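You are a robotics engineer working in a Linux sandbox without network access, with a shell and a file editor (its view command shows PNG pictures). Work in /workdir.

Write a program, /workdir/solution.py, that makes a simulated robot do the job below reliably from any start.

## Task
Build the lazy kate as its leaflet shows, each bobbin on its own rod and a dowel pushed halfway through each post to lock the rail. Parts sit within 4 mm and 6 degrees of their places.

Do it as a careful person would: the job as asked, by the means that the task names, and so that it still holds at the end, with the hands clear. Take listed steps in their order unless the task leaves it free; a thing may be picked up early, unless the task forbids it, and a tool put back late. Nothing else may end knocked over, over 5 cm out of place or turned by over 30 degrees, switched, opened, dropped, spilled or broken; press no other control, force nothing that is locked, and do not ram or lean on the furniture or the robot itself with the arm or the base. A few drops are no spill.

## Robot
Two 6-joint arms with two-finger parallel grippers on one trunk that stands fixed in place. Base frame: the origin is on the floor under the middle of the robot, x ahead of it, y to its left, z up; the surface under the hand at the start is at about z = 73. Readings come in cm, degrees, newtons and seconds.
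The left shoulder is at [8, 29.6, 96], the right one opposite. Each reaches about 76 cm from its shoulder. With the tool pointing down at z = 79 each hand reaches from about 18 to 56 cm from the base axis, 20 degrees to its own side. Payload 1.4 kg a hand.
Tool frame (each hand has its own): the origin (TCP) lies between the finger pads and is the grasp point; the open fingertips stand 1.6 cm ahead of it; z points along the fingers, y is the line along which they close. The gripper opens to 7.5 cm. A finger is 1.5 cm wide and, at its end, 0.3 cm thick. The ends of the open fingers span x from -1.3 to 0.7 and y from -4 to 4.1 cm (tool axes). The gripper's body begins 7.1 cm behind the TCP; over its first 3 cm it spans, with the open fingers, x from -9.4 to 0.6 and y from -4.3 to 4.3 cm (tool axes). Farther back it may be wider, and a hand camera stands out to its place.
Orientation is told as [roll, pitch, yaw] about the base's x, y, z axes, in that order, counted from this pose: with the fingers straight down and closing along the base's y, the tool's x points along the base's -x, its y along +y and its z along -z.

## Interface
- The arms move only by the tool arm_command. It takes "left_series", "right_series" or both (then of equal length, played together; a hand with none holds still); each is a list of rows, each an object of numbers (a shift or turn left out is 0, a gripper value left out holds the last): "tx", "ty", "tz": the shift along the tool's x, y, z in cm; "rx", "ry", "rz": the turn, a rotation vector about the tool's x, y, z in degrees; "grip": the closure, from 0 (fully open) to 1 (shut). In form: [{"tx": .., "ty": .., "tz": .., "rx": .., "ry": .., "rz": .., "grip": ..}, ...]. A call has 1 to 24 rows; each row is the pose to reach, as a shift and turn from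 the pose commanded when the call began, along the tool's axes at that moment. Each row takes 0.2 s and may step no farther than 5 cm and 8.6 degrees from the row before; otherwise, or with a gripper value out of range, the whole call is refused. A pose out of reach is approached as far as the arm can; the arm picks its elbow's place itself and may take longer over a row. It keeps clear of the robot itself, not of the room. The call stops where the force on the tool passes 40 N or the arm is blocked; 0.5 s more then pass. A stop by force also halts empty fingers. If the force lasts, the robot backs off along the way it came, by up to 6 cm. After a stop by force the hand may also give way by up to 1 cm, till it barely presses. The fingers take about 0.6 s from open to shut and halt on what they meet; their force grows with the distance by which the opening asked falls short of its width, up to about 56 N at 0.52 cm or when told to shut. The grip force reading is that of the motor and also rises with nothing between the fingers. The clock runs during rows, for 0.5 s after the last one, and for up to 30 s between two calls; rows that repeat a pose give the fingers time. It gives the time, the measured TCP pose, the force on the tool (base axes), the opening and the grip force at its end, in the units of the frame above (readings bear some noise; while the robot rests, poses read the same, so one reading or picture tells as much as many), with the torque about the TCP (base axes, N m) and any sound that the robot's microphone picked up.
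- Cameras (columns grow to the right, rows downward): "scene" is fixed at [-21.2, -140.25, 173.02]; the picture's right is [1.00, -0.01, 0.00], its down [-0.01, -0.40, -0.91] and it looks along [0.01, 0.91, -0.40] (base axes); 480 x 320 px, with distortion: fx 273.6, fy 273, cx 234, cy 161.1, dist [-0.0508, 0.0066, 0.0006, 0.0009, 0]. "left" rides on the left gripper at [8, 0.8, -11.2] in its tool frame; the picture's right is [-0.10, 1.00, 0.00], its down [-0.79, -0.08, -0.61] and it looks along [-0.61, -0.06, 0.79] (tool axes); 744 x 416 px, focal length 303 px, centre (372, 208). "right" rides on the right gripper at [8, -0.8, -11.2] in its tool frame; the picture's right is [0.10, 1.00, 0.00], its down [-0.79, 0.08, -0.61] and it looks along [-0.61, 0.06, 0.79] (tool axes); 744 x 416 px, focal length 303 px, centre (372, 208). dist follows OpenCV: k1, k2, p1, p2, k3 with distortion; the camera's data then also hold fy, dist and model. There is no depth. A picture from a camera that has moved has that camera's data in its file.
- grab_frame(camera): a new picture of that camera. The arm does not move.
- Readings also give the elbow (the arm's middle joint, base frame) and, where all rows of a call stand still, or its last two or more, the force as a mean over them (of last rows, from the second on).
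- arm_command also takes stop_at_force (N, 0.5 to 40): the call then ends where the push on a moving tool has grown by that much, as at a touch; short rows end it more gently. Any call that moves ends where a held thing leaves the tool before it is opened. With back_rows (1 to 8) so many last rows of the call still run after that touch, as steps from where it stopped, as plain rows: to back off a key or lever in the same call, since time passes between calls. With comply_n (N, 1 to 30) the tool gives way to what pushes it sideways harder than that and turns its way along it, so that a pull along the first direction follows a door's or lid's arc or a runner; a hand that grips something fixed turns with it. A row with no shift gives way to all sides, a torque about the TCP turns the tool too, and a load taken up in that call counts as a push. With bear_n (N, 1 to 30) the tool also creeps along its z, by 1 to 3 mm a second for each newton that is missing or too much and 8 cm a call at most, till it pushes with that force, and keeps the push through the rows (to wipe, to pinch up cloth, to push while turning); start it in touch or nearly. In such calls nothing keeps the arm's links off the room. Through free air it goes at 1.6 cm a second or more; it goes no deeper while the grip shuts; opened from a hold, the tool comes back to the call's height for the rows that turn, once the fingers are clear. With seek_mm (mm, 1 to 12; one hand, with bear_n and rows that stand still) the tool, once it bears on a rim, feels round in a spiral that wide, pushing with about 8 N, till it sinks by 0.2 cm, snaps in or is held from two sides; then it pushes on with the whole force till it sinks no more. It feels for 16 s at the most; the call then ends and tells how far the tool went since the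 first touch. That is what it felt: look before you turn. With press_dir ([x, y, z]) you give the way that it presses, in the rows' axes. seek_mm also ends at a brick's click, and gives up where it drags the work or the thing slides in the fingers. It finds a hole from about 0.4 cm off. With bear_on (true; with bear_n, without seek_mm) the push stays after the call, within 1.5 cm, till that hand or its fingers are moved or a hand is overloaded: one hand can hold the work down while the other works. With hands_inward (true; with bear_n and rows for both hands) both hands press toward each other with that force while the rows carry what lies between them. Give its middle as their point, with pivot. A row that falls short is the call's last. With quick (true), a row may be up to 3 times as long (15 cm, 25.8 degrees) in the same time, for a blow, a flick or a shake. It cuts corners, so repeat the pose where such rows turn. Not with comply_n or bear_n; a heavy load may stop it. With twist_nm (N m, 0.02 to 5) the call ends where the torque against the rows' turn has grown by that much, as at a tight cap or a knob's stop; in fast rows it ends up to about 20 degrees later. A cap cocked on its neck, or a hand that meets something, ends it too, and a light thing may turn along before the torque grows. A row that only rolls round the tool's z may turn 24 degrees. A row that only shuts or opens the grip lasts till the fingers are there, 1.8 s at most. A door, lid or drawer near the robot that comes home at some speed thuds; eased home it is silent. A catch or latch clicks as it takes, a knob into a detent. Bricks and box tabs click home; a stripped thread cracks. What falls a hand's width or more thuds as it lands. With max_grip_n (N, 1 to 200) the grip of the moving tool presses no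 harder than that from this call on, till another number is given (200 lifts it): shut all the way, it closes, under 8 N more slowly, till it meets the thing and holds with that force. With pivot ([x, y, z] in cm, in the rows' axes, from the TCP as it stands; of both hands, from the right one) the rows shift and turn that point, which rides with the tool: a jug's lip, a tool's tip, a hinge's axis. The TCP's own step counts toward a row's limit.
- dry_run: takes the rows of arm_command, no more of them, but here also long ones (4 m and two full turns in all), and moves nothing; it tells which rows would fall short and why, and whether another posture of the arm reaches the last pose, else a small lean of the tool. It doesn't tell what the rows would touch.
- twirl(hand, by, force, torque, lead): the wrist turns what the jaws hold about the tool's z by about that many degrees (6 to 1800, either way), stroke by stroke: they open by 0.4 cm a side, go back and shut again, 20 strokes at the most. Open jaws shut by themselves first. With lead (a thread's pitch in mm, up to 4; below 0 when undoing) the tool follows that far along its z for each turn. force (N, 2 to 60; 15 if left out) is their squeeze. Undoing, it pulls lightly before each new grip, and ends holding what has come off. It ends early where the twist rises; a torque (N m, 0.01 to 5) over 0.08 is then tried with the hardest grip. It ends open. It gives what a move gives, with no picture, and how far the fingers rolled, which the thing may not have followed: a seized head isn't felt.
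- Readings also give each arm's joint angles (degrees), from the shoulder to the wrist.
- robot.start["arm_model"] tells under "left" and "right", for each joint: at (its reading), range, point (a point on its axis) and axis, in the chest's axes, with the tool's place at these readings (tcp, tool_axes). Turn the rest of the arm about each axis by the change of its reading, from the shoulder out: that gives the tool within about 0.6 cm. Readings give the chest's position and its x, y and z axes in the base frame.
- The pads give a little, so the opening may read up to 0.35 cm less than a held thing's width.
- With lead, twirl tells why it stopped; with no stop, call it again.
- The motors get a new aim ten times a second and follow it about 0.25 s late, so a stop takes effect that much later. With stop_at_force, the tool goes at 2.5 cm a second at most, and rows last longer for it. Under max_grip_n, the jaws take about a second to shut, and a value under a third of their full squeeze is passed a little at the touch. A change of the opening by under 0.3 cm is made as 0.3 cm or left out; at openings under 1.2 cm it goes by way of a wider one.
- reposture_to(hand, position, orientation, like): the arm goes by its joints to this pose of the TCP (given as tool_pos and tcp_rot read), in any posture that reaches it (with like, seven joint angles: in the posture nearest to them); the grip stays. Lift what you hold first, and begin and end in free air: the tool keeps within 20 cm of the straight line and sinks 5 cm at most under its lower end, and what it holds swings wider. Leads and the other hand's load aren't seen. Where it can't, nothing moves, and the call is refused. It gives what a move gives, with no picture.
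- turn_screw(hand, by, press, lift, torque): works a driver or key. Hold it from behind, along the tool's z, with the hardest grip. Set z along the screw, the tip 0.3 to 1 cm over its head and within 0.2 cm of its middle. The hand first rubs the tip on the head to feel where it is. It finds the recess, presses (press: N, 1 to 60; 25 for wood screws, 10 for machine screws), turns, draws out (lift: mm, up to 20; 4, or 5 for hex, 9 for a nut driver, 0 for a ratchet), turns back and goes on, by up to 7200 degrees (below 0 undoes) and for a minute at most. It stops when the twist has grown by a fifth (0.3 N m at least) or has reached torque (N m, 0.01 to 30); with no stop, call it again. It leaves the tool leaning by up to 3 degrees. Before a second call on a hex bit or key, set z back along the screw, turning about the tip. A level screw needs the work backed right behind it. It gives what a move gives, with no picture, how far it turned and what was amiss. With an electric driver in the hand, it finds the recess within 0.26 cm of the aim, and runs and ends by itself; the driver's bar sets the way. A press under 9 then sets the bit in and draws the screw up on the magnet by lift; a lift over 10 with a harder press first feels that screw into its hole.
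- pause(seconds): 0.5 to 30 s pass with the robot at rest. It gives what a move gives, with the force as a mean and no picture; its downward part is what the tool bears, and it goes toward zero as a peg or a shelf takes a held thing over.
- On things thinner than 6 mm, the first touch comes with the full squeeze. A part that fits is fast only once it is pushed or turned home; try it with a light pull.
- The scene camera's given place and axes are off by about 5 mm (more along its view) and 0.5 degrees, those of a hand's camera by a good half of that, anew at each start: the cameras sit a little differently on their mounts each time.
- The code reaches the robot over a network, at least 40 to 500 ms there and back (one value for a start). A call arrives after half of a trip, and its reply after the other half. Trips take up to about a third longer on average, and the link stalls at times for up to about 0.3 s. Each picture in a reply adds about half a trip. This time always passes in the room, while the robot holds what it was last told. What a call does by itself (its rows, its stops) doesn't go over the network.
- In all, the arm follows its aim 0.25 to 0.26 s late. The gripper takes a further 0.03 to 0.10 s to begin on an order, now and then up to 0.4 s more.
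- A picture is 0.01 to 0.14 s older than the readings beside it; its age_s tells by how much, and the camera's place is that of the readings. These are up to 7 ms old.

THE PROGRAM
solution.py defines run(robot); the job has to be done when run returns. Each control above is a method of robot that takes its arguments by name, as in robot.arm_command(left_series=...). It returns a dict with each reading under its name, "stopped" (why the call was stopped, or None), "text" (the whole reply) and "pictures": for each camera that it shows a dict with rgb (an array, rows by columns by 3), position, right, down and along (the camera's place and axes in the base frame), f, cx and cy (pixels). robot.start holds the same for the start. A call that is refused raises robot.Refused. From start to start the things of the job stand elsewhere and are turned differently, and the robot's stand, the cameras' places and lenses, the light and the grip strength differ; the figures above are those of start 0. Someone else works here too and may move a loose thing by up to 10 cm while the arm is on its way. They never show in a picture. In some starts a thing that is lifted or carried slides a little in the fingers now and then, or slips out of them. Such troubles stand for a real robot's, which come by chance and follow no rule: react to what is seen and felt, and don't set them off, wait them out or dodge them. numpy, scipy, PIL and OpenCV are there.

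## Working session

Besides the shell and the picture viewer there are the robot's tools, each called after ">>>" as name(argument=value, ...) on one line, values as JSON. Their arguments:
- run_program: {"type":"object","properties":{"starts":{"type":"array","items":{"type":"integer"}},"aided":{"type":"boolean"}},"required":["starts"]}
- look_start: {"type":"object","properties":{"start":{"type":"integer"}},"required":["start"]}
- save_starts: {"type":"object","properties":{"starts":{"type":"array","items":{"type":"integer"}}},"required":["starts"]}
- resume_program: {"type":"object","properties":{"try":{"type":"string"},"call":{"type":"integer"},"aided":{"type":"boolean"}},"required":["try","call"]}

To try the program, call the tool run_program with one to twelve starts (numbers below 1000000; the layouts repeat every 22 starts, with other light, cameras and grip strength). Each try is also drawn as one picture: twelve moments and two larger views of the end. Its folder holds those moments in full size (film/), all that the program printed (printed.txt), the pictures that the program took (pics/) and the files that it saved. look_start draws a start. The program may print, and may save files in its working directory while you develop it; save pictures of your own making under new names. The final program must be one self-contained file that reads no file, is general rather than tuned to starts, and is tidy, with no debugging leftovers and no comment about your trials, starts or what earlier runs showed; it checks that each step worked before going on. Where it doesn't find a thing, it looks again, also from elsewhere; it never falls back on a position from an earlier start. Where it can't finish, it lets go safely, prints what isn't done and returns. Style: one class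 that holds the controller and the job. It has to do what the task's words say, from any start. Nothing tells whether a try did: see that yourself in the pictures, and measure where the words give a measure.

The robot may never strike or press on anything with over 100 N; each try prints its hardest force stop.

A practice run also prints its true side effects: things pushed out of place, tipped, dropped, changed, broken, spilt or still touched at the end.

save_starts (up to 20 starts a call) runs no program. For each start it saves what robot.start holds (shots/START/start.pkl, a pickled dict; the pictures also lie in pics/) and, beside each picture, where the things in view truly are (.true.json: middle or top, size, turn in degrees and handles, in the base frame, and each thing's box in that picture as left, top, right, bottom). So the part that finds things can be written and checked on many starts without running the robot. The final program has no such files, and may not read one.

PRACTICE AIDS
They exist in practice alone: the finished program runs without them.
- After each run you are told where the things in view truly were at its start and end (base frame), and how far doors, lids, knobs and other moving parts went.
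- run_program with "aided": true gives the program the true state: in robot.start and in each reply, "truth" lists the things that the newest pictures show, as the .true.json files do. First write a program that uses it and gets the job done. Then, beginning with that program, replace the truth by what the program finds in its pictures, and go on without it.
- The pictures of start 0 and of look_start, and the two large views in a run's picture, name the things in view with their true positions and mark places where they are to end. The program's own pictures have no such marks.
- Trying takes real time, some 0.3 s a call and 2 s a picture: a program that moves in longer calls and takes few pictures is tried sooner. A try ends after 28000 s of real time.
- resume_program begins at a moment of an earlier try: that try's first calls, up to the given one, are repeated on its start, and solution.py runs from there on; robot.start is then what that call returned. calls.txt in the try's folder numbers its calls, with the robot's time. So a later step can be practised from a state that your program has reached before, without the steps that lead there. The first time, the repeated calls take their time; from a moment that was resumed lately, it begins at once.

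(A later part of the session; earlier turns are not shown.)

```bash
cd /workdir && cat src/i_job.py
```

```text
    # ------------------------------------------------------------ joining

    def watch(self, part, plan):
        """Puts the other hand's camera where it sees the joint from the side while the part goes in."""
        arm, tools = plan.arm, passage(part, plan)
        joints = joints_for(arm, np.array(tools + [tools[-1] @ pose((0, 0, -5))]))
        way, mouths = part.seat[:3, 2], meeting_points(part, part.depth)
        rises = (0.1, 1, 3) if part.hosts[0] is self.base or part.through else (0.3, 2, -2, -4, -6)
        points = [mouth + way * rise for mouth in mouths for rise in rises]
        square = crossing(way, mouths.mean(0) - (tools[0] @ arm.camera)[:3, 3])
        blockers, avoid = (arm_balls(arm, joints, arm.gap + 1, load).reshape(-1, 4) for load in (None, load_balls(arm)))
        place = self.vantage(self.other(arm), points, (22, 26, 31, 36),
                             lambda rays: square(rays) + unlike(part.shun[-2:])(rays),
                             [part] + without(part.hosts, [self.base]), blockers, avoid)
        if place:
            self.travel(place.arm, place.tool)

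    def sight_hosts(self, part, views, steady=False):
        """Corrects the poses of a part's hosts. steady tells that nothing has touched them since they were surveyed."""
        off = misfit(part)
        touching = off.height < part.depth + 0.3 and off.aside < 3
        for host in part.hosts:
            if host is self.base:
                self.sight(host, views)
                continue
            if steady:
                spread = host.doubt + wobble(host.middle, 0.01, 0.05 * host.lean)
                fit = self.fit_resting(host, views, host.frame, host.frame, spread)
                self.note('steady', host.name, round(fit.share, 2), fit.count, twist_between(host.frame, fit.frame, carry(host.frame, host.length * Z)))
                if verdict(fit):
                    host.frame = fit.frame
                if verdict(fit) is not False:
                    continue
            if touching or host.lean > 1 or self.sight(host, views) is False:
                self.sight(host, views, wobble(host.middle, 0.05, (2.5, 2.5, 0.5)))

    def survey(self, part):
        """Views a part's hosts from more and more sides, until it is sure where their mouths are."""
        for arm in self.arms:
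            if arm.part:
                self.park(arm)
        for host in part.hosts:
            host.doubt = host.spread
        points = [carry(host.frame, share * host.length * Z) for host in part.hosts for share in (0.45, 0.75, 1)]
        views = [self.look(arm) for arm in self.arms]
        while True:
            self.audit(part.hosts, views)
            self.sight_hosts(part, views)
            doubt = mouth_doubt(part)
            self.note('SURVEY', len(views), doubt, self.truth(part.hosts[0]))
            if np.linalg.norm(doubt) < 0.035 or len(views) > 5:
                return
            view = self.view_of(points, (20, 25, 31), crossing(part.seat[:3, 2], doubt), part.hosts)
            if view is None or any(np.linalg.norm((view.frame - other.frame)[:3, 3]) < 3 for other in views):
                return
            views.append(view)

    def observe(self, arm, jolt=1.0, steady=False):
        """Updates the held part and its hosts by both cameras."""
        views = [self.look(arm), self.look(self.other(arm))]
        self.check_hold(arm, views, jolt)
        self.sight_hosts(arm.part, views, steady)
        self.note('OFF', vars(misfit(arm.part)), self.truth(arm.part), '| host', self.truth(arm.part.hosts[0]), 'doubt', mouth_doubt(arm.part))

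    def enter(self, part, plan, stir):
        """Lines the held part up with its hosts and starts it in, circling by stir. Each attempt is watched anew.

        On the rim of a hole in the base, it is first only pushed, for feeling round within the hole drags the board.
        A host that may stay leaning after a miss has to be surveyed anew, so there is only one attempt.
        """
        arm, aim = plan.arm, partial(aim_tool, part, plan)
        way, in_base = -part.seat[:3, 2], part.hosts[0] is self.base
        for attempt in range(3 if part.hosts[0].lean < 1 else 1):
            self.watch(part, plan)
            self.observe(arm, 1.0, not attempt)
            self.approach(arm, aim(part.depth + 1.8), way, stop_at_force=15)
            self.observe(arm, 0.5, not attempt)
            for _ in range(5):
                self.approach(arm, aim(part.depth + 0.55), way, stop_at_force=15)
                self.observe(arm, 0.2, not attempt)
                error = cross(aim(part.depth + 0.55)[:3, 3] - arm.tool[:3, 3], way)
                self.note('ERR', error)
                if np.linalg.norm(error) < 0.12:
                    break
            self.approach(arm, aim(part.depth), way, 1.0, max(stir, 0.2 * (attempt > 0)), stop_at_force=12)
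            self.observe(arm)
            for feeling in ({}, {'seek_mm': 4}):
                if in_base and not is_entered(part) and (attempt == 2 or not is_beside(part)):
                    self.bear(arm, way, 9, **feeling)
                    self.observe(arm)
            if is_caught(part):
                part.shun.clear()
                return
            part.shun.append(unit(part.frame[:3, 3] - self.other(arm).view.frame[:3, 3]))
            self.slide(arm, aim(part.depth + part.hover), 0.4, stop_at_force=20)
        raise RuntimeError(f'the {part.name} does not go in')

    def push_home(self, part, plan):
        """Slides the held part on to where it is let go. If it does not get deep enough to stand, it is drawn out.

        Where it sticks askew, more force would only wedge it, so it is straightened first.
        """
        arm, aim, drop = plan.arm, partial(aim_tool, part, plan), plan.drop
        way, step = -part.seat[:3, 2], 0.6 if part.depth > 5 else 0.3
        for attempt in range(5):
            if attempt and misfit(part).angle > 3:
                self.slide(arm, aim(misfit(part).height + 0.1), 0.2, stop_at_force=20)
                self.observe(arm)
            if attempt % 2 and not drop and misfit(part).angle < 3:
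                self.bear(arm, way, 12)
            else:
                self.slide(arm, aim(drop or -0.15), step, 0.2 * (attempt > 1), stop_at_force=12)
            self.observe(arm)
            if not is_caught(part):
                break
            enough = part.depth - 1 if attempt == 4 else drop + 1 if drop else 0.17 + 0.12 * attempt
            if misfit(part).height < enough or host_lean(part) > 4.5:
                return
        self.slide(arm, aim(part.depth + part.hover), 0.4, stop_at_force=20)
        raise RuntimeError(f'the {part.name} hangs on its way in')

    def push_through(self, part, plan):
        """Slides the held part on through its host. It is straightened first and kept circling, lest it jam."""
        arm, seat = plan.arm, aim_for(part, 0)
        for attempt in range(5):
            for height, stir in ((misfit(part).height, 0.0), (plan.drop, 0.12 + 0.03 * attempt)):
                self.slide(arm, seat @ pose(height * Z) @ plan.twin @ inverse(arm.hold), 0.3, stir, stop_at_force=12)
                self.observe(arm)
                if host_lean(part) < 1.5:
                    seat = aim_for(part, 0)
            tolerance = 0.5 if plan.drop else 0.11 + 0.02 * attempt
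            if abs(misfit(part).height - plan.drop) < tolerance and host_lean(part) < 2:
                return

    def sight_seated(self, part, views):
        """Looks for a part all along its way in, but first where it was let go and on its seat. Gives the best fit."""
        last, way = part.frame, part.seat[:3, 2]
        along = np.outer(np.r_[way, 0, 0, 0], np.r_[way, 0, 0, 0])
        spread = wobble(part.seat[:3, :3] @ part.middle, 0.1, 1.5) + spread_of(0.12, 1) + 0.2 * along
        fits = []
        for frame in (last, aim_for(part, 0)):
            part.frame = frame
            start = scan_body(views, part, self.scene, carry(frame, part.middle), spread_of(0.25, 2) + 0.8 * along)
            fits.append(self.fit_resting(part, views, frame if start is None else start, frame, spread))
        best = max(fits, key=support_of)
        part.frame = best.frame
        frames = [shifted(best.frame, way * (height - misfit(part).height))
                  for height in np.arange(-2.4 * part.through, part.depth, 0.6)]
        other = self.fit_any(part, views, frames, spread)
        self.note('seated', part.name, [(round(fit.share, 2), fit.count, round(float(way @ (fit.frame - part.seat)[:3, 3]), 2)) for fit in fits + [other]])
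        if support_of(other) > 1.15 * support_of(best) + 3:
            best = other
        part.found = bool(verdict(best))
        part.frame = part.rest = best.frame if part.found else last
        part.spread, part.doubt = spread, best.spread
        return best

    def confirm(self, part):
        """Finds where a part that was let go has come to rest, from more sides if need be. Tells whether it is home.

        A part that has no stop is always measured from the side as well.
        """
        views, way, shun = [self.look(arm) for arm in self.arms], part.seat[:3, 2], []
        while True:
            sure = is_clear(self.sight_seated(part, views)) and way @ part.doubt[:3, :3] @ way < 0.15 ** 2
            measure = part.through and abs(misfit(part).height) < 0.6
            if sure and (shun or not measure) or len(shun) > 3:
                break
            shun += [unit(part.seat[:3, 3] - view.frame[:3, 3]) for view in views]
            merit = broadside(way) if sure else novelty(shun)
            view = self.view_of(extremes(part), (18, 22, 27, 33), merit, [part])
            if view is None:
                break
            views = views * part.found + [view]
        self.sight_hosts(part, views)
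        self.note('CONFIRM', part.name, part.found, vars(misfit(part)), self.truth(part), 'axial %.2f' % np.sqrt(way @ part.doubt[:3, :3] @ way))
        return part.found and is_home(part)

    def recheck(self, part):
        """Takes a part that was seated for unseated unless it is seen to be home still."""
        part.seated = False
        if self.confirm(part):
            settle(part)

    def audit(self, parts, views):
        """Makes sure that the seated ones among some parts have not been knocked from their places."""
        for part in parts:
            if part.seated and is_absent(self.fit_resting(part, views, part.frame, part.rest, part.spread)):
                self.note('AUDIT', part.name)
                self.recheck(part)
                if not part.seated:
                    raise RuntimeError(f'the {part.name} has come out again')

    def join(self, part, plan, stir):
        """Puts the held part on its seat, or as near as this grip allows, and lets go. Tells whether it is home."""
        arm, tools = plan.arm, passage(part, plan)
        self.make_way(arm, tools, arm.gap + 1)
        if not is_entered(part):
            self.travel(arm, tools[0])
        elif not is_caught(part):
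            self.slide(arm, tools[0], 0.4, stop_at_force=20)
        if is_entered(part):
            self.watch(part, plan)
        else:
            self.enter(part, plan, stir)
        if part.through:
            self.push_through(part, plan)
        else:
            self.push_home(part, plan)
        self.let_go(arm)
        part.loose = False
        if plan.drop and not part.through:
            part.frame = aim_for(part, 0) @ plan.twin
        return self.confirm(part)

    # ------------------------------------------------------------ the job

    def install(self, part):
        """Makes one attempt to bring a part home, from wherever it is now. After many in vain, it is sought anew."""
        for arm in self.arms:
            if arm.part and (arm.part is not part or part.attempts % 6 == 0):
                held = arm.part
                self.put_away(arm)
                held.found = False
        self.search()
        if not is_entered(part) and part.hosts[0] is not self.base:
            self.survey(part)
        home = is_home(part) and all(arm.part is not part for arm in self.arms)
        if not home and not self.join(part, self.fetch(part), 0.2 * (part.through or part.attempts > 2)):
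            raise RuntimeError(f'the {part.name} does not sit right')
        settle(part)
        self.audit(without(self.parts, [part]), [arm.view for arm in self.arms])

    def assemble(self):
        """Fits the parts in the leaflet's order, and goes back to any that has come out again."""
        while self.unseated:
            part = self.unseated[0]
            part.attempts += 1
            self.note('STEP' if part.attempts == 1 else 'AGAIN', part.name, self.save(part) if part.attempts == 1 else '')
            try:
                self.install(part)
            except RuntimeError as error:
                self.note('TROUBLE', error)
                if part.attempts > 15:
                    raise

    def leave(self):
        """Sets down what is still held and takes both hands away."""
        for attempt in range(4):
            for arm in sorted(self.arms, key=lambda arm: (not arm.part, -arm.tool[2, 3])):
                try:
                    if arm.part:
                        self.put_away(arm, attempt < 2)
                    self.park(arm)
                except RuntimeError as error:
                    print(f'The {arm.side} hand is not clear yet: {error}.')

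    def build(self):
        """Follows the leaflet step by step, and then checks the parts that a hand may have brushed since."""
        try:
            if self.unknown:
                self.find_kit()
            self.assemble()
            self.note('STEP', 'inspection', self.save(None))
            for part in self.parts[-5:-1]:
                self.recheck(part)
                self.assemble()
            print('The lazy kate is built.')
        except RuntimeError as error:
            print(f'Stopped because {error}. Not fitted:', ', '.join(part.name for part in self.unseated))
        finally:
            self.leave()
```

```bash
cd /workdir && cat src/g_see.py
```

```text
    # ------------------------------------------------------------ looking

    def snap(self, arm):
        """A picture from a hand's camera, with the fingers and the other arm masked."""
        view = make_view(self.robot.grab_frame(camera=arm.side)['pictures'][arm.side])
        follow(arm, view.frame @ inverse(arm.read_camera))
        view.arm, view.frame = arm, arm.tool @ arm.camera
        hide_fingers(view, arm.tool, arm.gap)
        other = self.other(arm)
        hide_balls(view, arm_balls(other, other.joints, other.gap))
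        return view

    def look(self, arm):
        """Takes a picture and corrects the arm's errors by the base and the stands in it."""
        arm.view = self.snap(arm)
        self.anchor(arm, arm.view)
        return arm.view

    def anchor(self, arm, view):
        guess = view.frame = arm.tool @ arm.camera
        slopes = error_slopes(arm, guess[:3, 3])
        prior = 3 * slopes @ arm.spread @ slopes.T + spread_of(0.1, 0.3)
        search = np.clip(8 * np.sqrt(prior[3:, 3:].trace()), 8, 45)
        fit = fit_camera(view, [self.board, self.base], self.scene, prior, search)
        anchored = fit.share > 0.6 and fit.share * fit.count > 30
        twist = twist_between(guess, view.frame, guess[:3, 3])
        self.note('anchor', arm.side, round(fit.share, 2), fit.count, twist)
        if anchored:
            absorb(arm, slopes, twist, prior, fit.spread)
        else:
            view.frame = guess
        return anchored

    def vantage(self, arm, points, distances, merit, skip=(), blockers=None, avoid=None):
        """A free tool pose from which the camera shows some points well, and if it can the base too, with its score.

        merit rates the lines of sight; things in skip are seen through; blockers are balls that hide the points,
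        and avoid those that the arm keeps away from; both are the other arm if left out.
        """
        points = np.atleast_2d(points).astype(float)
        target = points.mean(0)
        axes = np.array([tool_axes(tilt, heading) for tilt in range(-10, 66, 15) for heading in range(-120, 121, 15)])
        spots = np.array([carry(arm.camera, unit(np.array([side, -0.3, 1])) * distance)
                          for side in (-0.45, 0, 0.45) for distance in distances])
        tools = np.tile(np.eye(4), (len(axes) * len(spots), 1, 1))
        tools[:, :3, :3] = axes.repeat(len(spots), 0)
        tools[:, :3, 3] = target - (spots @ axes.transpose(0, 2, 1)).reshape(-1, 3)
        tools = np.concatenate([arm.tool[None], tools])
        joints = joints_for(arm, tools)
        slack = joint_room(arm.linkage, joints)
        tools, joints, slack = tools[slack > 6], joints[slack > 6], slack[slack > 6]
        cameras = tools @ arm.camera
        eyes = cameras[:, :3, 3]

        def framed(places):
            local = (places - eyes[:, None]) @ cameras[:, :3, :3]
            across, down = np.abs(local[..., 0]) / local[..., 2], local[..., 1] / local[..., 2]
            between = across < (arm.gap / 2 - 0.9) / 14
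            return (local[..., 2] > 0) & (across < 1.1) & (down > -0.63) & ((down < -0.17) | between & (down < 0.25))

        seen = framed(points)
        blockers = own_balls(self.other(arm)) if blockers is None else blockers
        avoid = blockers if avoid is None else avoid
        for k, point in enumerate(points):
            rays, lengths = unit(eyes - point), np.linalg.norm(eyes - point, axis=1)
            offsets = blockers[:, :3] - point
            along = np.clip(rays @ offsets.T, 0, lengths[:, None])
            beside = np.linalg.norm(offsets, axis=1) ** 2 + along * (along - 2 * rays @ offsets.T)
            seen[:, k] &= np.all(beside > (blockers[:, 3] + 0.3) ** 2, axis=1)
            seen[:, k] &= cast(without(self.scene, skip), point, rays)[0] > lengths
        corners = np.array([(x, y, BASE_TOP) for x in (-5.6, 5.6) for y in (-15.5, -5, 5, 15.5)])
        score = (10 * seen.mean(1) + 3 * np.sqrt(framed(corners).mean(1)) + np.minimum(slack, 15) / 15
                 - np.linalg.norm(eyes - target, axis=1) / 8
                 - np.linalg.norm((joints - arm.joints) * JOINT_LEVERS, axis=1) / 60)
        score += merit(unit(target - eyes)) - np.linalg.norm(carry(arm.foot, arm.linkage.foot) - target) / 15
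        for batch in np.array_split(np.argsort(-score), len(score) // 40 + 1):
            balls = arm_balls(arm, joints[batch], arm.gap)
            good = (self.room_for(arm, joints[batch], arm.gap) > 2.5) & (ball_clearance(balls, avoid) > 5.5)
            good &= seen[batch].any(1) & (lowest(balls) > LOOSE_HEIGHT + 1)
            if good.any():
                best = batch[np.argmax(good)]
                return SimpleNamespace(arm=arm, tool=tools[best], score=score[best])
        return None

    def view_of(self, points, distances, merit, skip=()):
        """A view of some points by the free hand that can show them best. None if neither can."""
        places = [self.vantage(arm, points, distances, merit, skip) for arm in self.arms if not arm.part]
        best = max(filter(None, places), key=lambda place: place.score, default=None)
        if best is None:
            return None
        self.travel(best.arm, best.tool)
        return self.look(best.arm)

    def find_kit(self):
        """Finds where each camera sits on its hand and where the kit lies."""
        for arm in self.arms:
            self.set_gap(arm, FULL_GAP)
        for arm, side in zip(self.arms, (1, -1)):
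            self.travel(arm, pose((-17, 24 * side, 27), tool_axes(5, -25 * side)))
        for arm, side in zip(self.arms, (1, -1)):
            for x, y, z, tilt, heading in ((-17, 24, 27, 5, -25), (-20, 20, 31, 12, -10), (-14, 28, 30, 0, -45)):
                self.travel(arm, pose((x, y * side, z), tool_axes(tilt, heading * side)))
                if self.find_base(arm):
                    break
            else:
                raise RuntimeError(f'the {arm.side} camera did not find the base')
        self.unknown = []

    def find_base(self, arm):
        view = self.snap(arm)
        mount = fit_mount([view, make_view(self.robot.start['pictures'][arm.side])], [arm.gap] * 2, arm.read_camera)
        arm.camera = arm.camera if mount is None else mount
        self.note('mount', arm.side, mount is not None, twist_between(arm.read_camera, arm.camera, arm.camera[:3, 3]))
        guess = view.frame = arm.tool @ arm.camera
        hide_fingers(view, arm.tool, arm.gap)
        best = (0.5, None)
        for shift in sorted(((x, y, 0) for x in range(-12, 13, 4) for y in range(-24, 25, 4)), key=np.linalg.norm):
            view.frame = shifted(guess, shift)
            fit = fit_camera(view, [self.board, self.base], self.scene, spread_of(3, 3), 25)
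            best = max(best, (fit.share * (fit.count > 150), view.frame), key=lambda pair: pair[0])
            if best[0] > 0.68:
                break
        self.note('kit', best[0], shift)
        if best[1] is None:
            return False
        shift = BASE_TOP * Z - carry(guess @ inverse(best[1]), BASE_TOP * Z)
        for each in self.arms if arm is self.left else [arm]:
            each.foot = shifted(each.foot, shift * (1, 1, 0))
            locate(each)
        return self.anchor(arm, view)

    def fit_resting(self, part, views, frame, rest, spread):
        slopes = error_slopes(views[0].arm, carry(frame, part.middle))
        prior = spread + 0.3 * slopes @ views[0].arm.spread @ slopes.T + spread_of(0.005, 0.02)
        return fit_body(views, part, self.scene, frame, rest, prior)

    def fit_any(self, part, views, starts, spread):
        """The best of the fits that begin at each of some poses."""
        fits = [self.fit_resting(part, views, start, start, spread) for start in starts if start is not None]
        return max(fits, key=support_of)

    def sight(self, part, views, spread=None, least=0.0):
        """Corrects the pose of a part that no hand holds. Tells whether it is there, or None if the views can't tell.

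        With a spread, it is also looked for that far around. least is a share of its outline that must be found.
        """
        if spread is None:
            fit = self.fit_resting(part, views, part.frame, part.rest, part.spread)
        else:
            starts = [scan_body(views, part, self.scene, carry(part.frame, part.middle), spread), part.frame, part.rest]
            fit = max((self.fit_resting(part, views, start, part.rest, part.spread + 0.25 * spread)
                       for start in starts if start is not None), key=support_of)
        there = verdict(fit) and bool(fit.share > least)
        self.note('sight', part.name, there, round(fit.share, 2), fit.count, twist_between(part.rest, fit.frame, carry(part.rest, part.middle)))
        if there:
            part.frame, part.doubt = fit.frame, fit.spread
        return there

    def sight_held(self, arm, view):
        """Corrects the pose of the part in a hand by that hand's own view or by the other's. Gives the fit."""
        part = arm.part
        guess, centre = part.frame, carry(part.frame, part.middle)
        slopes = error_slopes(arm, centre, float(view.arm is not arm), 1.0)
        prior = 2 * slopes @ arm.spread @ slopes.T + spread_of(0.03, 0.1)
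        fit = fit_body([view], part, self.scene, guess, guess, prior)
        self.note('held', 'own' if view.arm is arm else 'witness', part.name, verdict(fit), round(fit.share, 2), fit.count, twist_between(guess, fit.frame, centre))
        if verdict(fit, 8):
            absorb(arm, slopes, twist_between(guess, fit.frame, centre), prior, fit.spread)
        return fit

    def track_held(self, arm, views, jolt=1.0):
        """Finds how the part lies in the fingers now, and tells whether that worked.

        It may have sunk or swung in them; jolt tells how much it was shaken. A sinking is only believed where it
        leaves the part clear of the base, which would hide the end that tells.
        """
        part, tool, across = arm.part, arm.tool, arm.tool[:3, 1]
        shake_hold(arm, jolt)
        last, taken, down = part.frame, tool @ inverse(arm.grip), across * across[2] - Z
        pads, to_kit = place_balls(tool, np.array([(0, 0, 0, 0.9), (0, 0, 1, 0.6)])), np.kron(np.eye(2), tool[:3, :3])

        def fitted(frame):
            slopes = error_slopes(arm, carry(frame, part.middle), 0.0, 1.0)
            prior = slopes @ arm.spread @ slopes.T + spread_of(0.06, 0.3)
            return fit_body(views, part, self.scene, frame, frame, prior)

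        def worth(fit):
            twist, as_taken = (twist_between(frame, fit.frame, tool[:3, 3]) for frame in (last, taken))
            sunk, risen = max(twist[2], as_taken[2] - 0.1) < -0.25, min(twist[2], as_taken[2]) > 1
            buried = sunk and clearance(place_balls(fit.frame, shape_balls(part.solids)), [self.base]) < 0.5
            if not verdict(fit) or buried or risen or clearance(pads, [body('', part.solids, fit.frame)]) > 0:
                return -np.inf
            oddness = min(np.linalg.norm(move[3:]) / 6 + np.linalg.norm(move[:3] - down * max(move[:3] @ down, 0)) * 4
                          for move in (twist, as_taken))
            forced = min(strain(tool, fit.frame, other) for other in (last, pinched(tool, fit.frame, arm.grip)))
            return evidence(fit) - oddness - forced

        kept = best = fitted(last)
        wide = [(0.6, 6), (1.0, 20), (2.0, 12), (0.6, 40)], np.arange(0.4, 3.3, 0.4)
        narrow = [(0.5, 5)], (-0.3, 0.3)
        for spreads, sinkings in (wide, narrow):
            starts = [scan_body(views, part, self.scene, tool[:3, 3], to_kit @ hold_spread(*spread) @ to_kit.T)
                      for spread in spreads]
            starts += [shifted(pinched(tool, part.frame, arm.grip), down * sinking) for sinking in sinkings] + [taken]
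            best = max([best] + [fitted(start) for start in starts if start is not None], key=worth)
            if worth(best) < evidence(kept) + 3 + 0.025 * kept.count:
                break
            part.frame = best.frame
        if part.frame is not last:
            self.note('SLID', twist_between(arm.hold, inverse(arm.tool) @ best.frame, np.zeros(3)), round(evidence(kept)), round(worth(best)))
            set_hold(arm, best.frame, 0.3, 3)
        fits = [self.sight_held(arm, view) for view in views]
        return any(map(verdict, fits)) or not any(map(is_absent, fits))

    def fit_loose(self, part, view, guess, spread):
        """Fits a part near a guess, and if that leaves a doubt looks for it as far around as a spread allows."""
        fit = self.fit_resting(part, [view], guess, guess, spread)
        if is_clear(fit):
            return fit
        guessed = body(part.name, part.solids, guess)
        start = scan_body([view], guessed, without(self.scene, [part]), carry(guess, part.middle), spread)
        return fit if start is None else max(fit, self.fit_resting(part, [view], start, guess, spread), key=support_of)

    def fit_tilted(self, part, view, guess):
        """Fits a part that may lean any way. One view hardly tells its range, so it is put where it meets a thing."""
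        frame = self.fit_loose(part, view, guess, TUMBLED).frame
        resting = landed(part, frame, unit(carry(frame, part.middle) - view.frame[:3, 3]), 3, self.scene)
        return self.fit_resting(part, [view], resting, resting, spread_of(0.1, 4))

    def has_room(self, part, frame):
        """Whether a part could lie at a pose, where no other part is, nor anything that only looks like one."""
        others = [other for other in without(self.parts, [part]) if other.found] + [body('lookalikes', LOOKALIKES)]
        return clearance(place_balls(frame, shape_balls(part.solids)), others) > -0.3

    def is_on_way_in(self, part, view):
        """Looks for a part in its host, if it went missing there."""
        if part.entry is None:
            return False
        before, part.frame = (part.frame, part.rest, part.spread), part.entry
        if not verdict(self.sight_seated(part, [view])):
            part.frame, part.rest, part.spread = before
        return part.found

    def detect(self, part, view):
        """Looks for a part where it last was and anywhere else in a view. Tells whether that leaves no doubt.

        It is taken to lie level unless only a tilt, as against a stand, explains what the view shows.
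        A part that a hand has been at may have fallen onto anything, so one view is not enough for it.
        """
        if self.is_on_way_in(part, view):
            return True
        best, part.found, well = 0.0, False, False
        gains, on_paper = colour_gains(view, self.scene, part.colour.replace('steel', 'silver'))
        guesses = [guess for guess in guess_poses(view, part, gains, on_paper, [self.board, self.base, self.table])
                   if self.has_room(part, guess)]
        likely = [part.rest] + part.falls[-1:] + guesses[:7]
        for guess, tilted in [*product(likely, [False]), *product(guesses[:3], [True])]:
            if tilted and well:
                break
            fit = self.fit_tilted(part, view, guess) if tilted else self.fit_loose(part, view, guess, LYING)
            centre = carry(guess, part.middle)
            twist = twist_between(guess, fit.frame, centre)
            score = fit.count * (fit.share - fit.bars.found)
            score -= 2 + 0.14 * fit.count if tilted else 1.5 * np.linalg.norm(twist[3:5])
            score -= 5 * sum(np.linalg.norm(centre - ghost) < 2 for ghost in part.ghosts)
            coloured = fit.bars is BARS['steel'] or match_silhouette(view, part, fit.frame, gains, 1)[0] > 8
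            self.note('detect', part.name, 'tilted' * tilted, round(fit.share, 2), fit.count, round(score, 1), coloured, self.has_room(part, fit.frame), carry(fit.frame, part.middle), twist[3:])
            if verdict(fit) and coloured and score > best and self.has_room(part, fit.frame):
                best, part.frame, part.found, part.loose = score, fit.frame, True, True
                part.rest = fit.frame if tilted else twisted(guess, twist * (1, 1, 0, 0, 0, 1), centre)
                part.spread, well = 0.2 * TUMBLED if tilted else LYING, fit.share > 0.8 and fit.count > 45
        return well and not part.attempts and shows(view, extremes(part), without(self.scene, [part])).all()

    def pin_down(self, part, views):
        """Finds the height, tilt and ends of a part that the first of two views shows. Tells whether both agree."""
        scanned = scan_body(views, part, self.scene, carry(part.frame, part.middle), blind_spread(part, views[0]))
        free = self.fit_any(part, views, [part.frame, scanned], TUMBLED)
        along = np.array([free.frame @ pose(part.axis * part.span * k / 10) for k in range(-3, 4)])
        free = max((self.fit_any(part, views, along @ end, TUMBLED) for end in part.ends), key=lambda fit: fit.share)
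        reach = 1 + 0.3 * part.length * free.frame[2, 2] ** 4
        resting = landed(part, levelled(part, free.frame), -Z, reach, self.scene)
        level = self.fit_resting(part, views, resting, resting, LEVEL)
        frame, spread = (level.frame, LEVEL) if support_of(level) > 0.85 * support_of(free) else (free.frame, PROPPED)
        fits = [self.fit_resting(part, [view], frame, frame, spread_of(0.05, 0.3)) for view in views]
        self.note('pin', part.name, spread is LEVEL, round(support_of(free)), round(support_of(level)), [(round(fit.share, 2), fit.count) for fit in fits], carry(frame, part.middle), frame[:3, 2])
        shares, bars = [fit.share for fit in fits], fits[0].bars
        agreed = all(map(verdict, fits)) and min(shares) > bars.found and np.mean(shares) > bars.clear
        if not agreed or not self.has_room(part, frame):
            return False
        part.frame, part.rest, part.spread = frame, frame, spread
        return True

    def look_closer(self, part, view):
        """Views a part from nearer by and from other sides, until it is beyond doubt or proves not to be there."""
        shun = []
        while part.found and len(shun) < 3:
            shun.append(unit(carry(part.frame, part.middle) - view.frame[:3, 3]))
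            merit = parallax(part.frame[:3, :3] @ part.axis, shun) if part.attempts else novelty(shun[1:])
            last, view = view, self.view_of(extremes(part), (21, 28, 37), merit, [part])
            if view is None or part.attempts and self.pin_down(part, [last, view]) or self.detect(part, view):
                return

    def search(self):
        """Looks over the table, from ever new places, until each missing part is found and has been seen whole."""
        for part in filter(is_entered, self.missing):
            part.entry = part.frame
            self.confirm(part)
        spots = np.array([(x, y, 1.5) for x in range(-18, 23, 4) for y in range(-60, 47, 4)])
        spots[:, 2] += BASE_TOP * np.all(np.abs(spots[:, :2]) < BASE[0].half[:2] + 1, axis=1)
        looks, eyes = np.zeros(len(spots)), []
        while self.missing:
            if len(eyes) > 24:
                raise RuntimeError(f'the {self.missing[0].name} was not found')
            last = carry(self.missing[0].frame, self.missing[0].middle)
            cost = np.linalg.norm((spots - last)[:, :2], axis=1) + 35 * looks
            first = spots[np.argmin(cost)]
            near = (np.linalg.norm(spots - first, axis=1) < 16) & (cost < cost.min() + 20)
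            view = self.view_of(spots[near], (30, 37, 44), novelty([unit(first - eye) for eye in eyes[-5:]]))
            looks += 0.4 * near
            eyes.append(first + 30 * Z if view is None else view.frame[:3, 3])
            if view is None:
                continue
            looks += 0.8 * shows(view, spots, self.scene)
            for part in [part for part in self.missing if not self.detect(part, view)]:
                self.look_closer(part, view)
```

```bash
cd /workdir && cat src/f_ctrl.py; head -c 600 runs/038_start121/notes.txt; grep -n "TROUBLE" runs/038_start121/notes.txt
```

```text
class LazyKate:
    """The controller and the job. A step that does not work raises RuntimeError and is tried again."""

    def __init__(self, robot):
        self.robot = robot
        self.random = np.random.default_rng(0)
        self.left, self.right = self.arms = [make_arm(robot.start, side) for side in ('left', 'right')]
        for arm in self.arms:
            arm.foot = pose(-np.array(KIT_GUESS))
            locate(arm)
        self.board, self.table, self.leaflet = body('board', BOARD), body('table', TABLE), body('leaflet', LEAFLET)
        self.base = SimpleNamespace(name='base', solids=BASE, colour='pine', middle=1.2 * Z, frame=np.eye(4),
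                                    rest=np.eye(4), seat=np.eye(4), spread=IN_FENCE, doubt=IN_FENCE, lean=0.0)
        self.steps = list_steps(self.base)
        self.parts = [part for step in self.steps for part in step]
        self.unknown = [body('unknown things', [block('room', (0, 0, 8), (70, 150, 18))])]

    @property
    def scene(self):
        return [self.board, self.base, self.table, self.leaflet] + [part for part in self.parts if part.found]

    @property
    def missing(self):
        return [part for part in self.parts if not part.found]

    @property
    def unseated(self):
        return [part for part in self.parts if not part.seated]

    def other(self, arm):
        return self.right if arm is self.left else self.left

    # ------------------------------------------------------------ moving

    def take_in(self, reply):
        for arm in self.arms:
            arm.gap = reply[arm.side + '_finger_gap']
            follow(arm, read_pose(reply, arm.side))

    def command(self, arm, rows, **options):
        """Sends rows to one arm, and checks that what is held still is. Gives the reason of a stop, if any."""
        try:
            reply = self.robot.arm_command(**{arm.side + '_series': rows}, **options)
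        except self.robot.Refused as refusal:
            raise RuntimeError(f'a move was refused: {refusal}') from refusal
        self.take_in(reply)
        self.trace(arm, rows, options, reply)
        for each in self.arms:
            if each.part and not grips_width(each, each.width):
                self.take_in(self.robot.pause(seconds=1.5))
                part, each.width = each.part, each.gap + 0.1
                if each.gap < 0.25:
                    each.part, part.found = None, False
                    part.falls.append(landed(part, shifted(part.frame, -15 * Z), -Z, 15, self.scene))
                raise RuntimeError(f'the {part.name} slipped in the {each.side} hand')
        return reply['stopped']

    def play(self, arm, postures, rest=1, **options):
        """Runs through true postures, one a row, or more rows where a step is too long for one."""
        aims = [reading_for(arm, joints) for joints in postures]
        aims += aims[-1:] * rest
        for _ in range(12):
            rows, at = [], arm.read
            while aims and len(rows) < 24:
                twist = twist_between(at, aims[0], at[:3, 3])
                count = int(max(np.linalg.norm(twist[:3]) / 4.5, np.linalg.norm(twist[3:]) / 8)) + 1
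                at = aims.pop(0) if count == 1 else twisted(at, twist / count, at[:3, 3])
                step = inverse(arm.read) @ at
                rows.append(dict(zip(('tx', 'ty', 'tz', 'rx', 'ry', 'rz'), np.r_[step[:3, 3], turn_of(step)].tolist())))
            stopped = self.command(arm, rows, **options)
            if stopped or not aims:
                return stopped
        return 'the way is too long'

    def slide(self, arm, tool, step=0.6, stir=0.0, **options):
        """Moves the tool in a straight line, or circling round that line by stir."""
        start = arm.tool
        twist = twist_between(start, tool, start[:3, 3])
        length = max(np.linalg.norm(twist[:3]), np.linalg.norm(twist[3:]) / 2.5)
        count = max(int(np.ceil(length / step)), 22 if stir else 1)
        shifts = stirring(count, stir, unit(twist[:3]))
        tools = [shifted(twisted(start, twist * (k + 1) / count, start[:3, 3]), shifts[k]) for k in range(count)]
        return self.play(arm, joints_for(arm, np.array(tools)), **options)

    def approach(self, arm, tool, way, beyond=0.0, stir=0.0, **options):
        """Backs off and comes up to a pose along a way: the joints' friction then leaves the same error each time."""
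        marks = [-1.0, -1.5, -1.4, -1.1, -0.85, -0.6, -0.4, -0.2, 0.0]
        shifts = [way * mark for mark in marks]
        if stir:
            spiral = np.linspace(0.4, beyond - 0.15, 30)[:, None] * way + stirring(30, stir, way)
            shifts += [way * 0.2, *spiral, way * beyond]
        else:
            shifts += [way * mark for mark in np.linspace(0, beyond, int(beyond / 0.2) + 1)[1:]]
        return self.play(arm, joints_for(arm, np.array([shifted(tool, shift) for shift in shifts])), rest=0, **options)

    def bear(self, arm, way, force, **options):
        """Pushes along a way with a force."""
        return self.command(arm, [{}] * 6, bear_n=force, press_dir=(way @ arm.tool[:3, :3]).tolist(), **options)

    def set_gap(self, arm, gap, force=200):
        if abs(gap - arm.gap) > 0.2:
            self.command(arm, [{'grip': float(np.clip(1 - gap / FULL_GAP, 0, 1))}], max_grip_n=force)

    def room_for(self, arm, joints, gap, skip=(), load=None):
        """For each posture, how far an arm and a load stay from the things and from postures that proved barred."""
        things = without(self.scene, [*skip, arm.part]) + self.unknown + [body('trunk', TRUNK, arm.foot)]
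        barred = [np.linalg.norm((joints - posture) * JOINT_LEVERS, axis=-1) - 2 for posture in arm.barred]
        return np.min([clearance(arm_balls(arm, joints, gap, load), things)] + barred, 0)

    def waypoints(self, arm, ends, count):
        """Postures that may lead from one to another: backed off, raised, and a number at random between the two."""
        tools = tool_at(arm, ends)
        lifts = np.array([(0, -a, -b, a + b - c, 0, 0) for a, b, c in ((8, 0, 0), (18, 0, 8), (30, -8, 15))])
        raised = ends[:, None] + lifts
        near = [shifted(tool @ pose((0, 0, -back)), rise * Z)
                for tool, back, rise in product(tools, (0, 4, 9), (0, 4, 8, 14))]
        joints = np.vstack([*raised, raised.mean(0), joints_for(arm, np.array(near))])
        if count:
            between = tool_at(arm, ends[0] + self.random.uniform(-0.1, 1.1, (count, 1)) * (ends[1] - ends[0]))
            between[:, :3, 3] += self.random.uniform((-14, -8, 0), (8, 8, 18), (count, 3))
            joints = np.vstack([joints, joints_for(arm, between)]) + self.random.normal(0, 5, (len(joints) + count, 6))
        return joints[(joint_room(arm.linkage, joints) > 5) & (tool_at(arm, joints)[:, 2, 3] < 42)]

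    def find_route(self, arm, goal):
        """Postures on a free way to a goal, or None. To pass near things or low between the loose parts is a risk."""
        load, ends, others = load_balls(arm), np.array([arm.joints, goal]), own_balls(self.other(arm))

        def measure(joints):
            balls = arm_balls(arm, joints, arm.gap, load)
            room = np.minimum(self.room_for(arm, joints, arm.gap, load=load), ball_clearance(balls, others) - 2.5)
            return room, lowest(balls), tool_at(arm, joints)[:, :3, 3]

        end_room, end_height, end_places = measure(ends)

        def risk(joints):
            room, height, places = measure(joints)
            away = places[:, None] - end_places
            gained = (room[:, None] - end_room + 0.3) / (0.2 * np.linalg.norm(away, axis=-1) + 0.01)
            leeway = np.maximum(gained.max(1), (room - 1) / 1.5)
            climb = (end_height - 4 + 0.8 * np.linalg.norm(away[..., :2], axis=-1)).min(1)
            low = height < np.minimum(climb, LOOSE_HEIGHT)
            return np.where(leeway > 0.1, 80 * np.maximum(1 - leeway, 0) ** 2 + 50 * low, np.inf)

        nodes, known, path = ends, {}, None
        for count, bearable in ((0, 12), (30, 30), (60, 60), (120, np.inf)):
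            nodes = np.vstack([nodes, self.waypoints(arm, ends, count)])
            risks = risk(nodes)
            nodes, risks = nodes[np.isfinite(risks)], risks[np.isfinite(risks)]
            path, worst = cheapest_path(nodes, risks, risk, known)
            if worst < bearable:
                break
        self.note('route', arm.side, count, round(worst, 1), path and len(path))
        return nodes[path] if path else None

    def paced(self, arm, route):
        """A route as postures one row apart, which lie closer together where it is tight."""
        postures = []
        for start, end in zip(route, route[1:]):
            fine = np.linspace(start, end, int(np.linalg.norm((end - start) * JOINT_LEVERS) / 0.5) + 2)
            tools = tool_at(arm, fine)
            room = self.room_for(arm, fine[::4], arm.gap, load=load_balls(arm)).repeat(4)[:len(fine) - 1]
            shifts = np.linalg.norm(np.diff(tools[:, :3, 3], axis=0), axis=1)
            turns = np.degrees(np.linalg.norm(np.diff(tools[:, :3, :3], axis=0), axis=(1, 2)) / np.sqrt(2))
            rows = np.r_[0, np.cumsum(np.maximum(shifts, turns / 1.8) / np.clip(0.8 + 0.55 * room, 1.0, 3.6))]
            marks = np.linspace(0, rows[-1], int(rows[-1]) + 2)[1:]
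            shares = np.interp(marks, rows, np.linspace(0, 1, len(rows)))
            postures += [start + (end - start) * share for share in shares]
        return postures

    def travel(self, arm, tool, may_park=True):
        """Takes the tool to a pose by a free way, if need be after parking the other arm."""
        goal = joints_for(arm, tool)
        if np.abs(goal - arm.joints).max() < 0.2:
            return
        route = self.find_route(arm, goal)
        if route is None and may_park and not self.other(arm).part:
            self.park(self.other(arm))
            route = self.find_route(arm, goal)
        if route is None:
            raise RuntimeError(f'there is no free way for the {arm.side} arm')
        postures = self.paced(arm, route)
        stopped = self.play(arm, postures, rest=2)
        if stopped or np.linalg.norm(arm.tool[:3, 3] - tool[:3, 3]) > 2.5:
            reached = np.argmin(np.linalg.norm((postures - arm.joints) * JOINT_LEVERS, axis=1))
            arm.barred.append(postures[min(reached + 2, len(postures) - 1)])
            raise RuntimeError(f'the {arm.side} arm did not arrive: {stopped}')

    def park(self, arm):
        side = 1 if arm is self.left else -1
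        home = arm.foot @ pose((28, 34 * side, 102), tool_axes(15, -10 * side))
        if np.linalg.norm(arm.tool[:3, 3] - home[:3, 3]) > 2:
            self.travel(arm, home, may_park=False)

    def make_way(self, arm, tools, gap):
        """Parks the other arm if it stands near some poses of this one."""
        balls = arm_balls(arm, joints_for(arm, np.array(tools)), gap, load_balls(arm))
        if ball_clearance(balls, own_balls(self.other(arm))).min() < 5:
            self.park(self.other(arm))

[0] route left 0 -0.0 2
[1] t=1.8 left n=6  tool=[-16.97  24.06  26.92] F=[1.7, -0.1, 0.4] gap=7.5 
[1] route right 0 0.0 2
[2] t=4.1 right n=8  tool=[-16.97 -24.14  26.84] F=[-0.2, 0.2, -1.3] gap=7.5 
[2] route left 0 0.0 2
[3] t=5.4 left n=3  tool=[-16.98  24.05  27.07] F=[1.3, 0.2, -1.0] gap=7.5 
[4] mount left True [-0.31 -0.11  0.08  0.19  0.24 -0.14]
[4] kit 0.9245810055865922 (0, -4, 0)
[4] anchor left 0.94 357 [ 0.01  1.24  0.17 -1.26 -0.6  -0.96]
[4] route right 0 0.0 2
[5] t=7.6 right n=4  tool=[-17.11 -23.89  27.  ] F=[-2.9, -1.5, -1.2] gap=7.5 
[6] mount right True [-0.07  0.01 -0.696:[282] TROUBLE the washer slipped in the left hand
826:[321] TROUBLE the washer was not found
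967:[363] TROUBLE the washer was not found
1127:[404] TROUBLE the washer was not found
1625:[625] TROUBLE the dowel does not sit right
1752:[685] TROUBLE the dowel does not sit right
```

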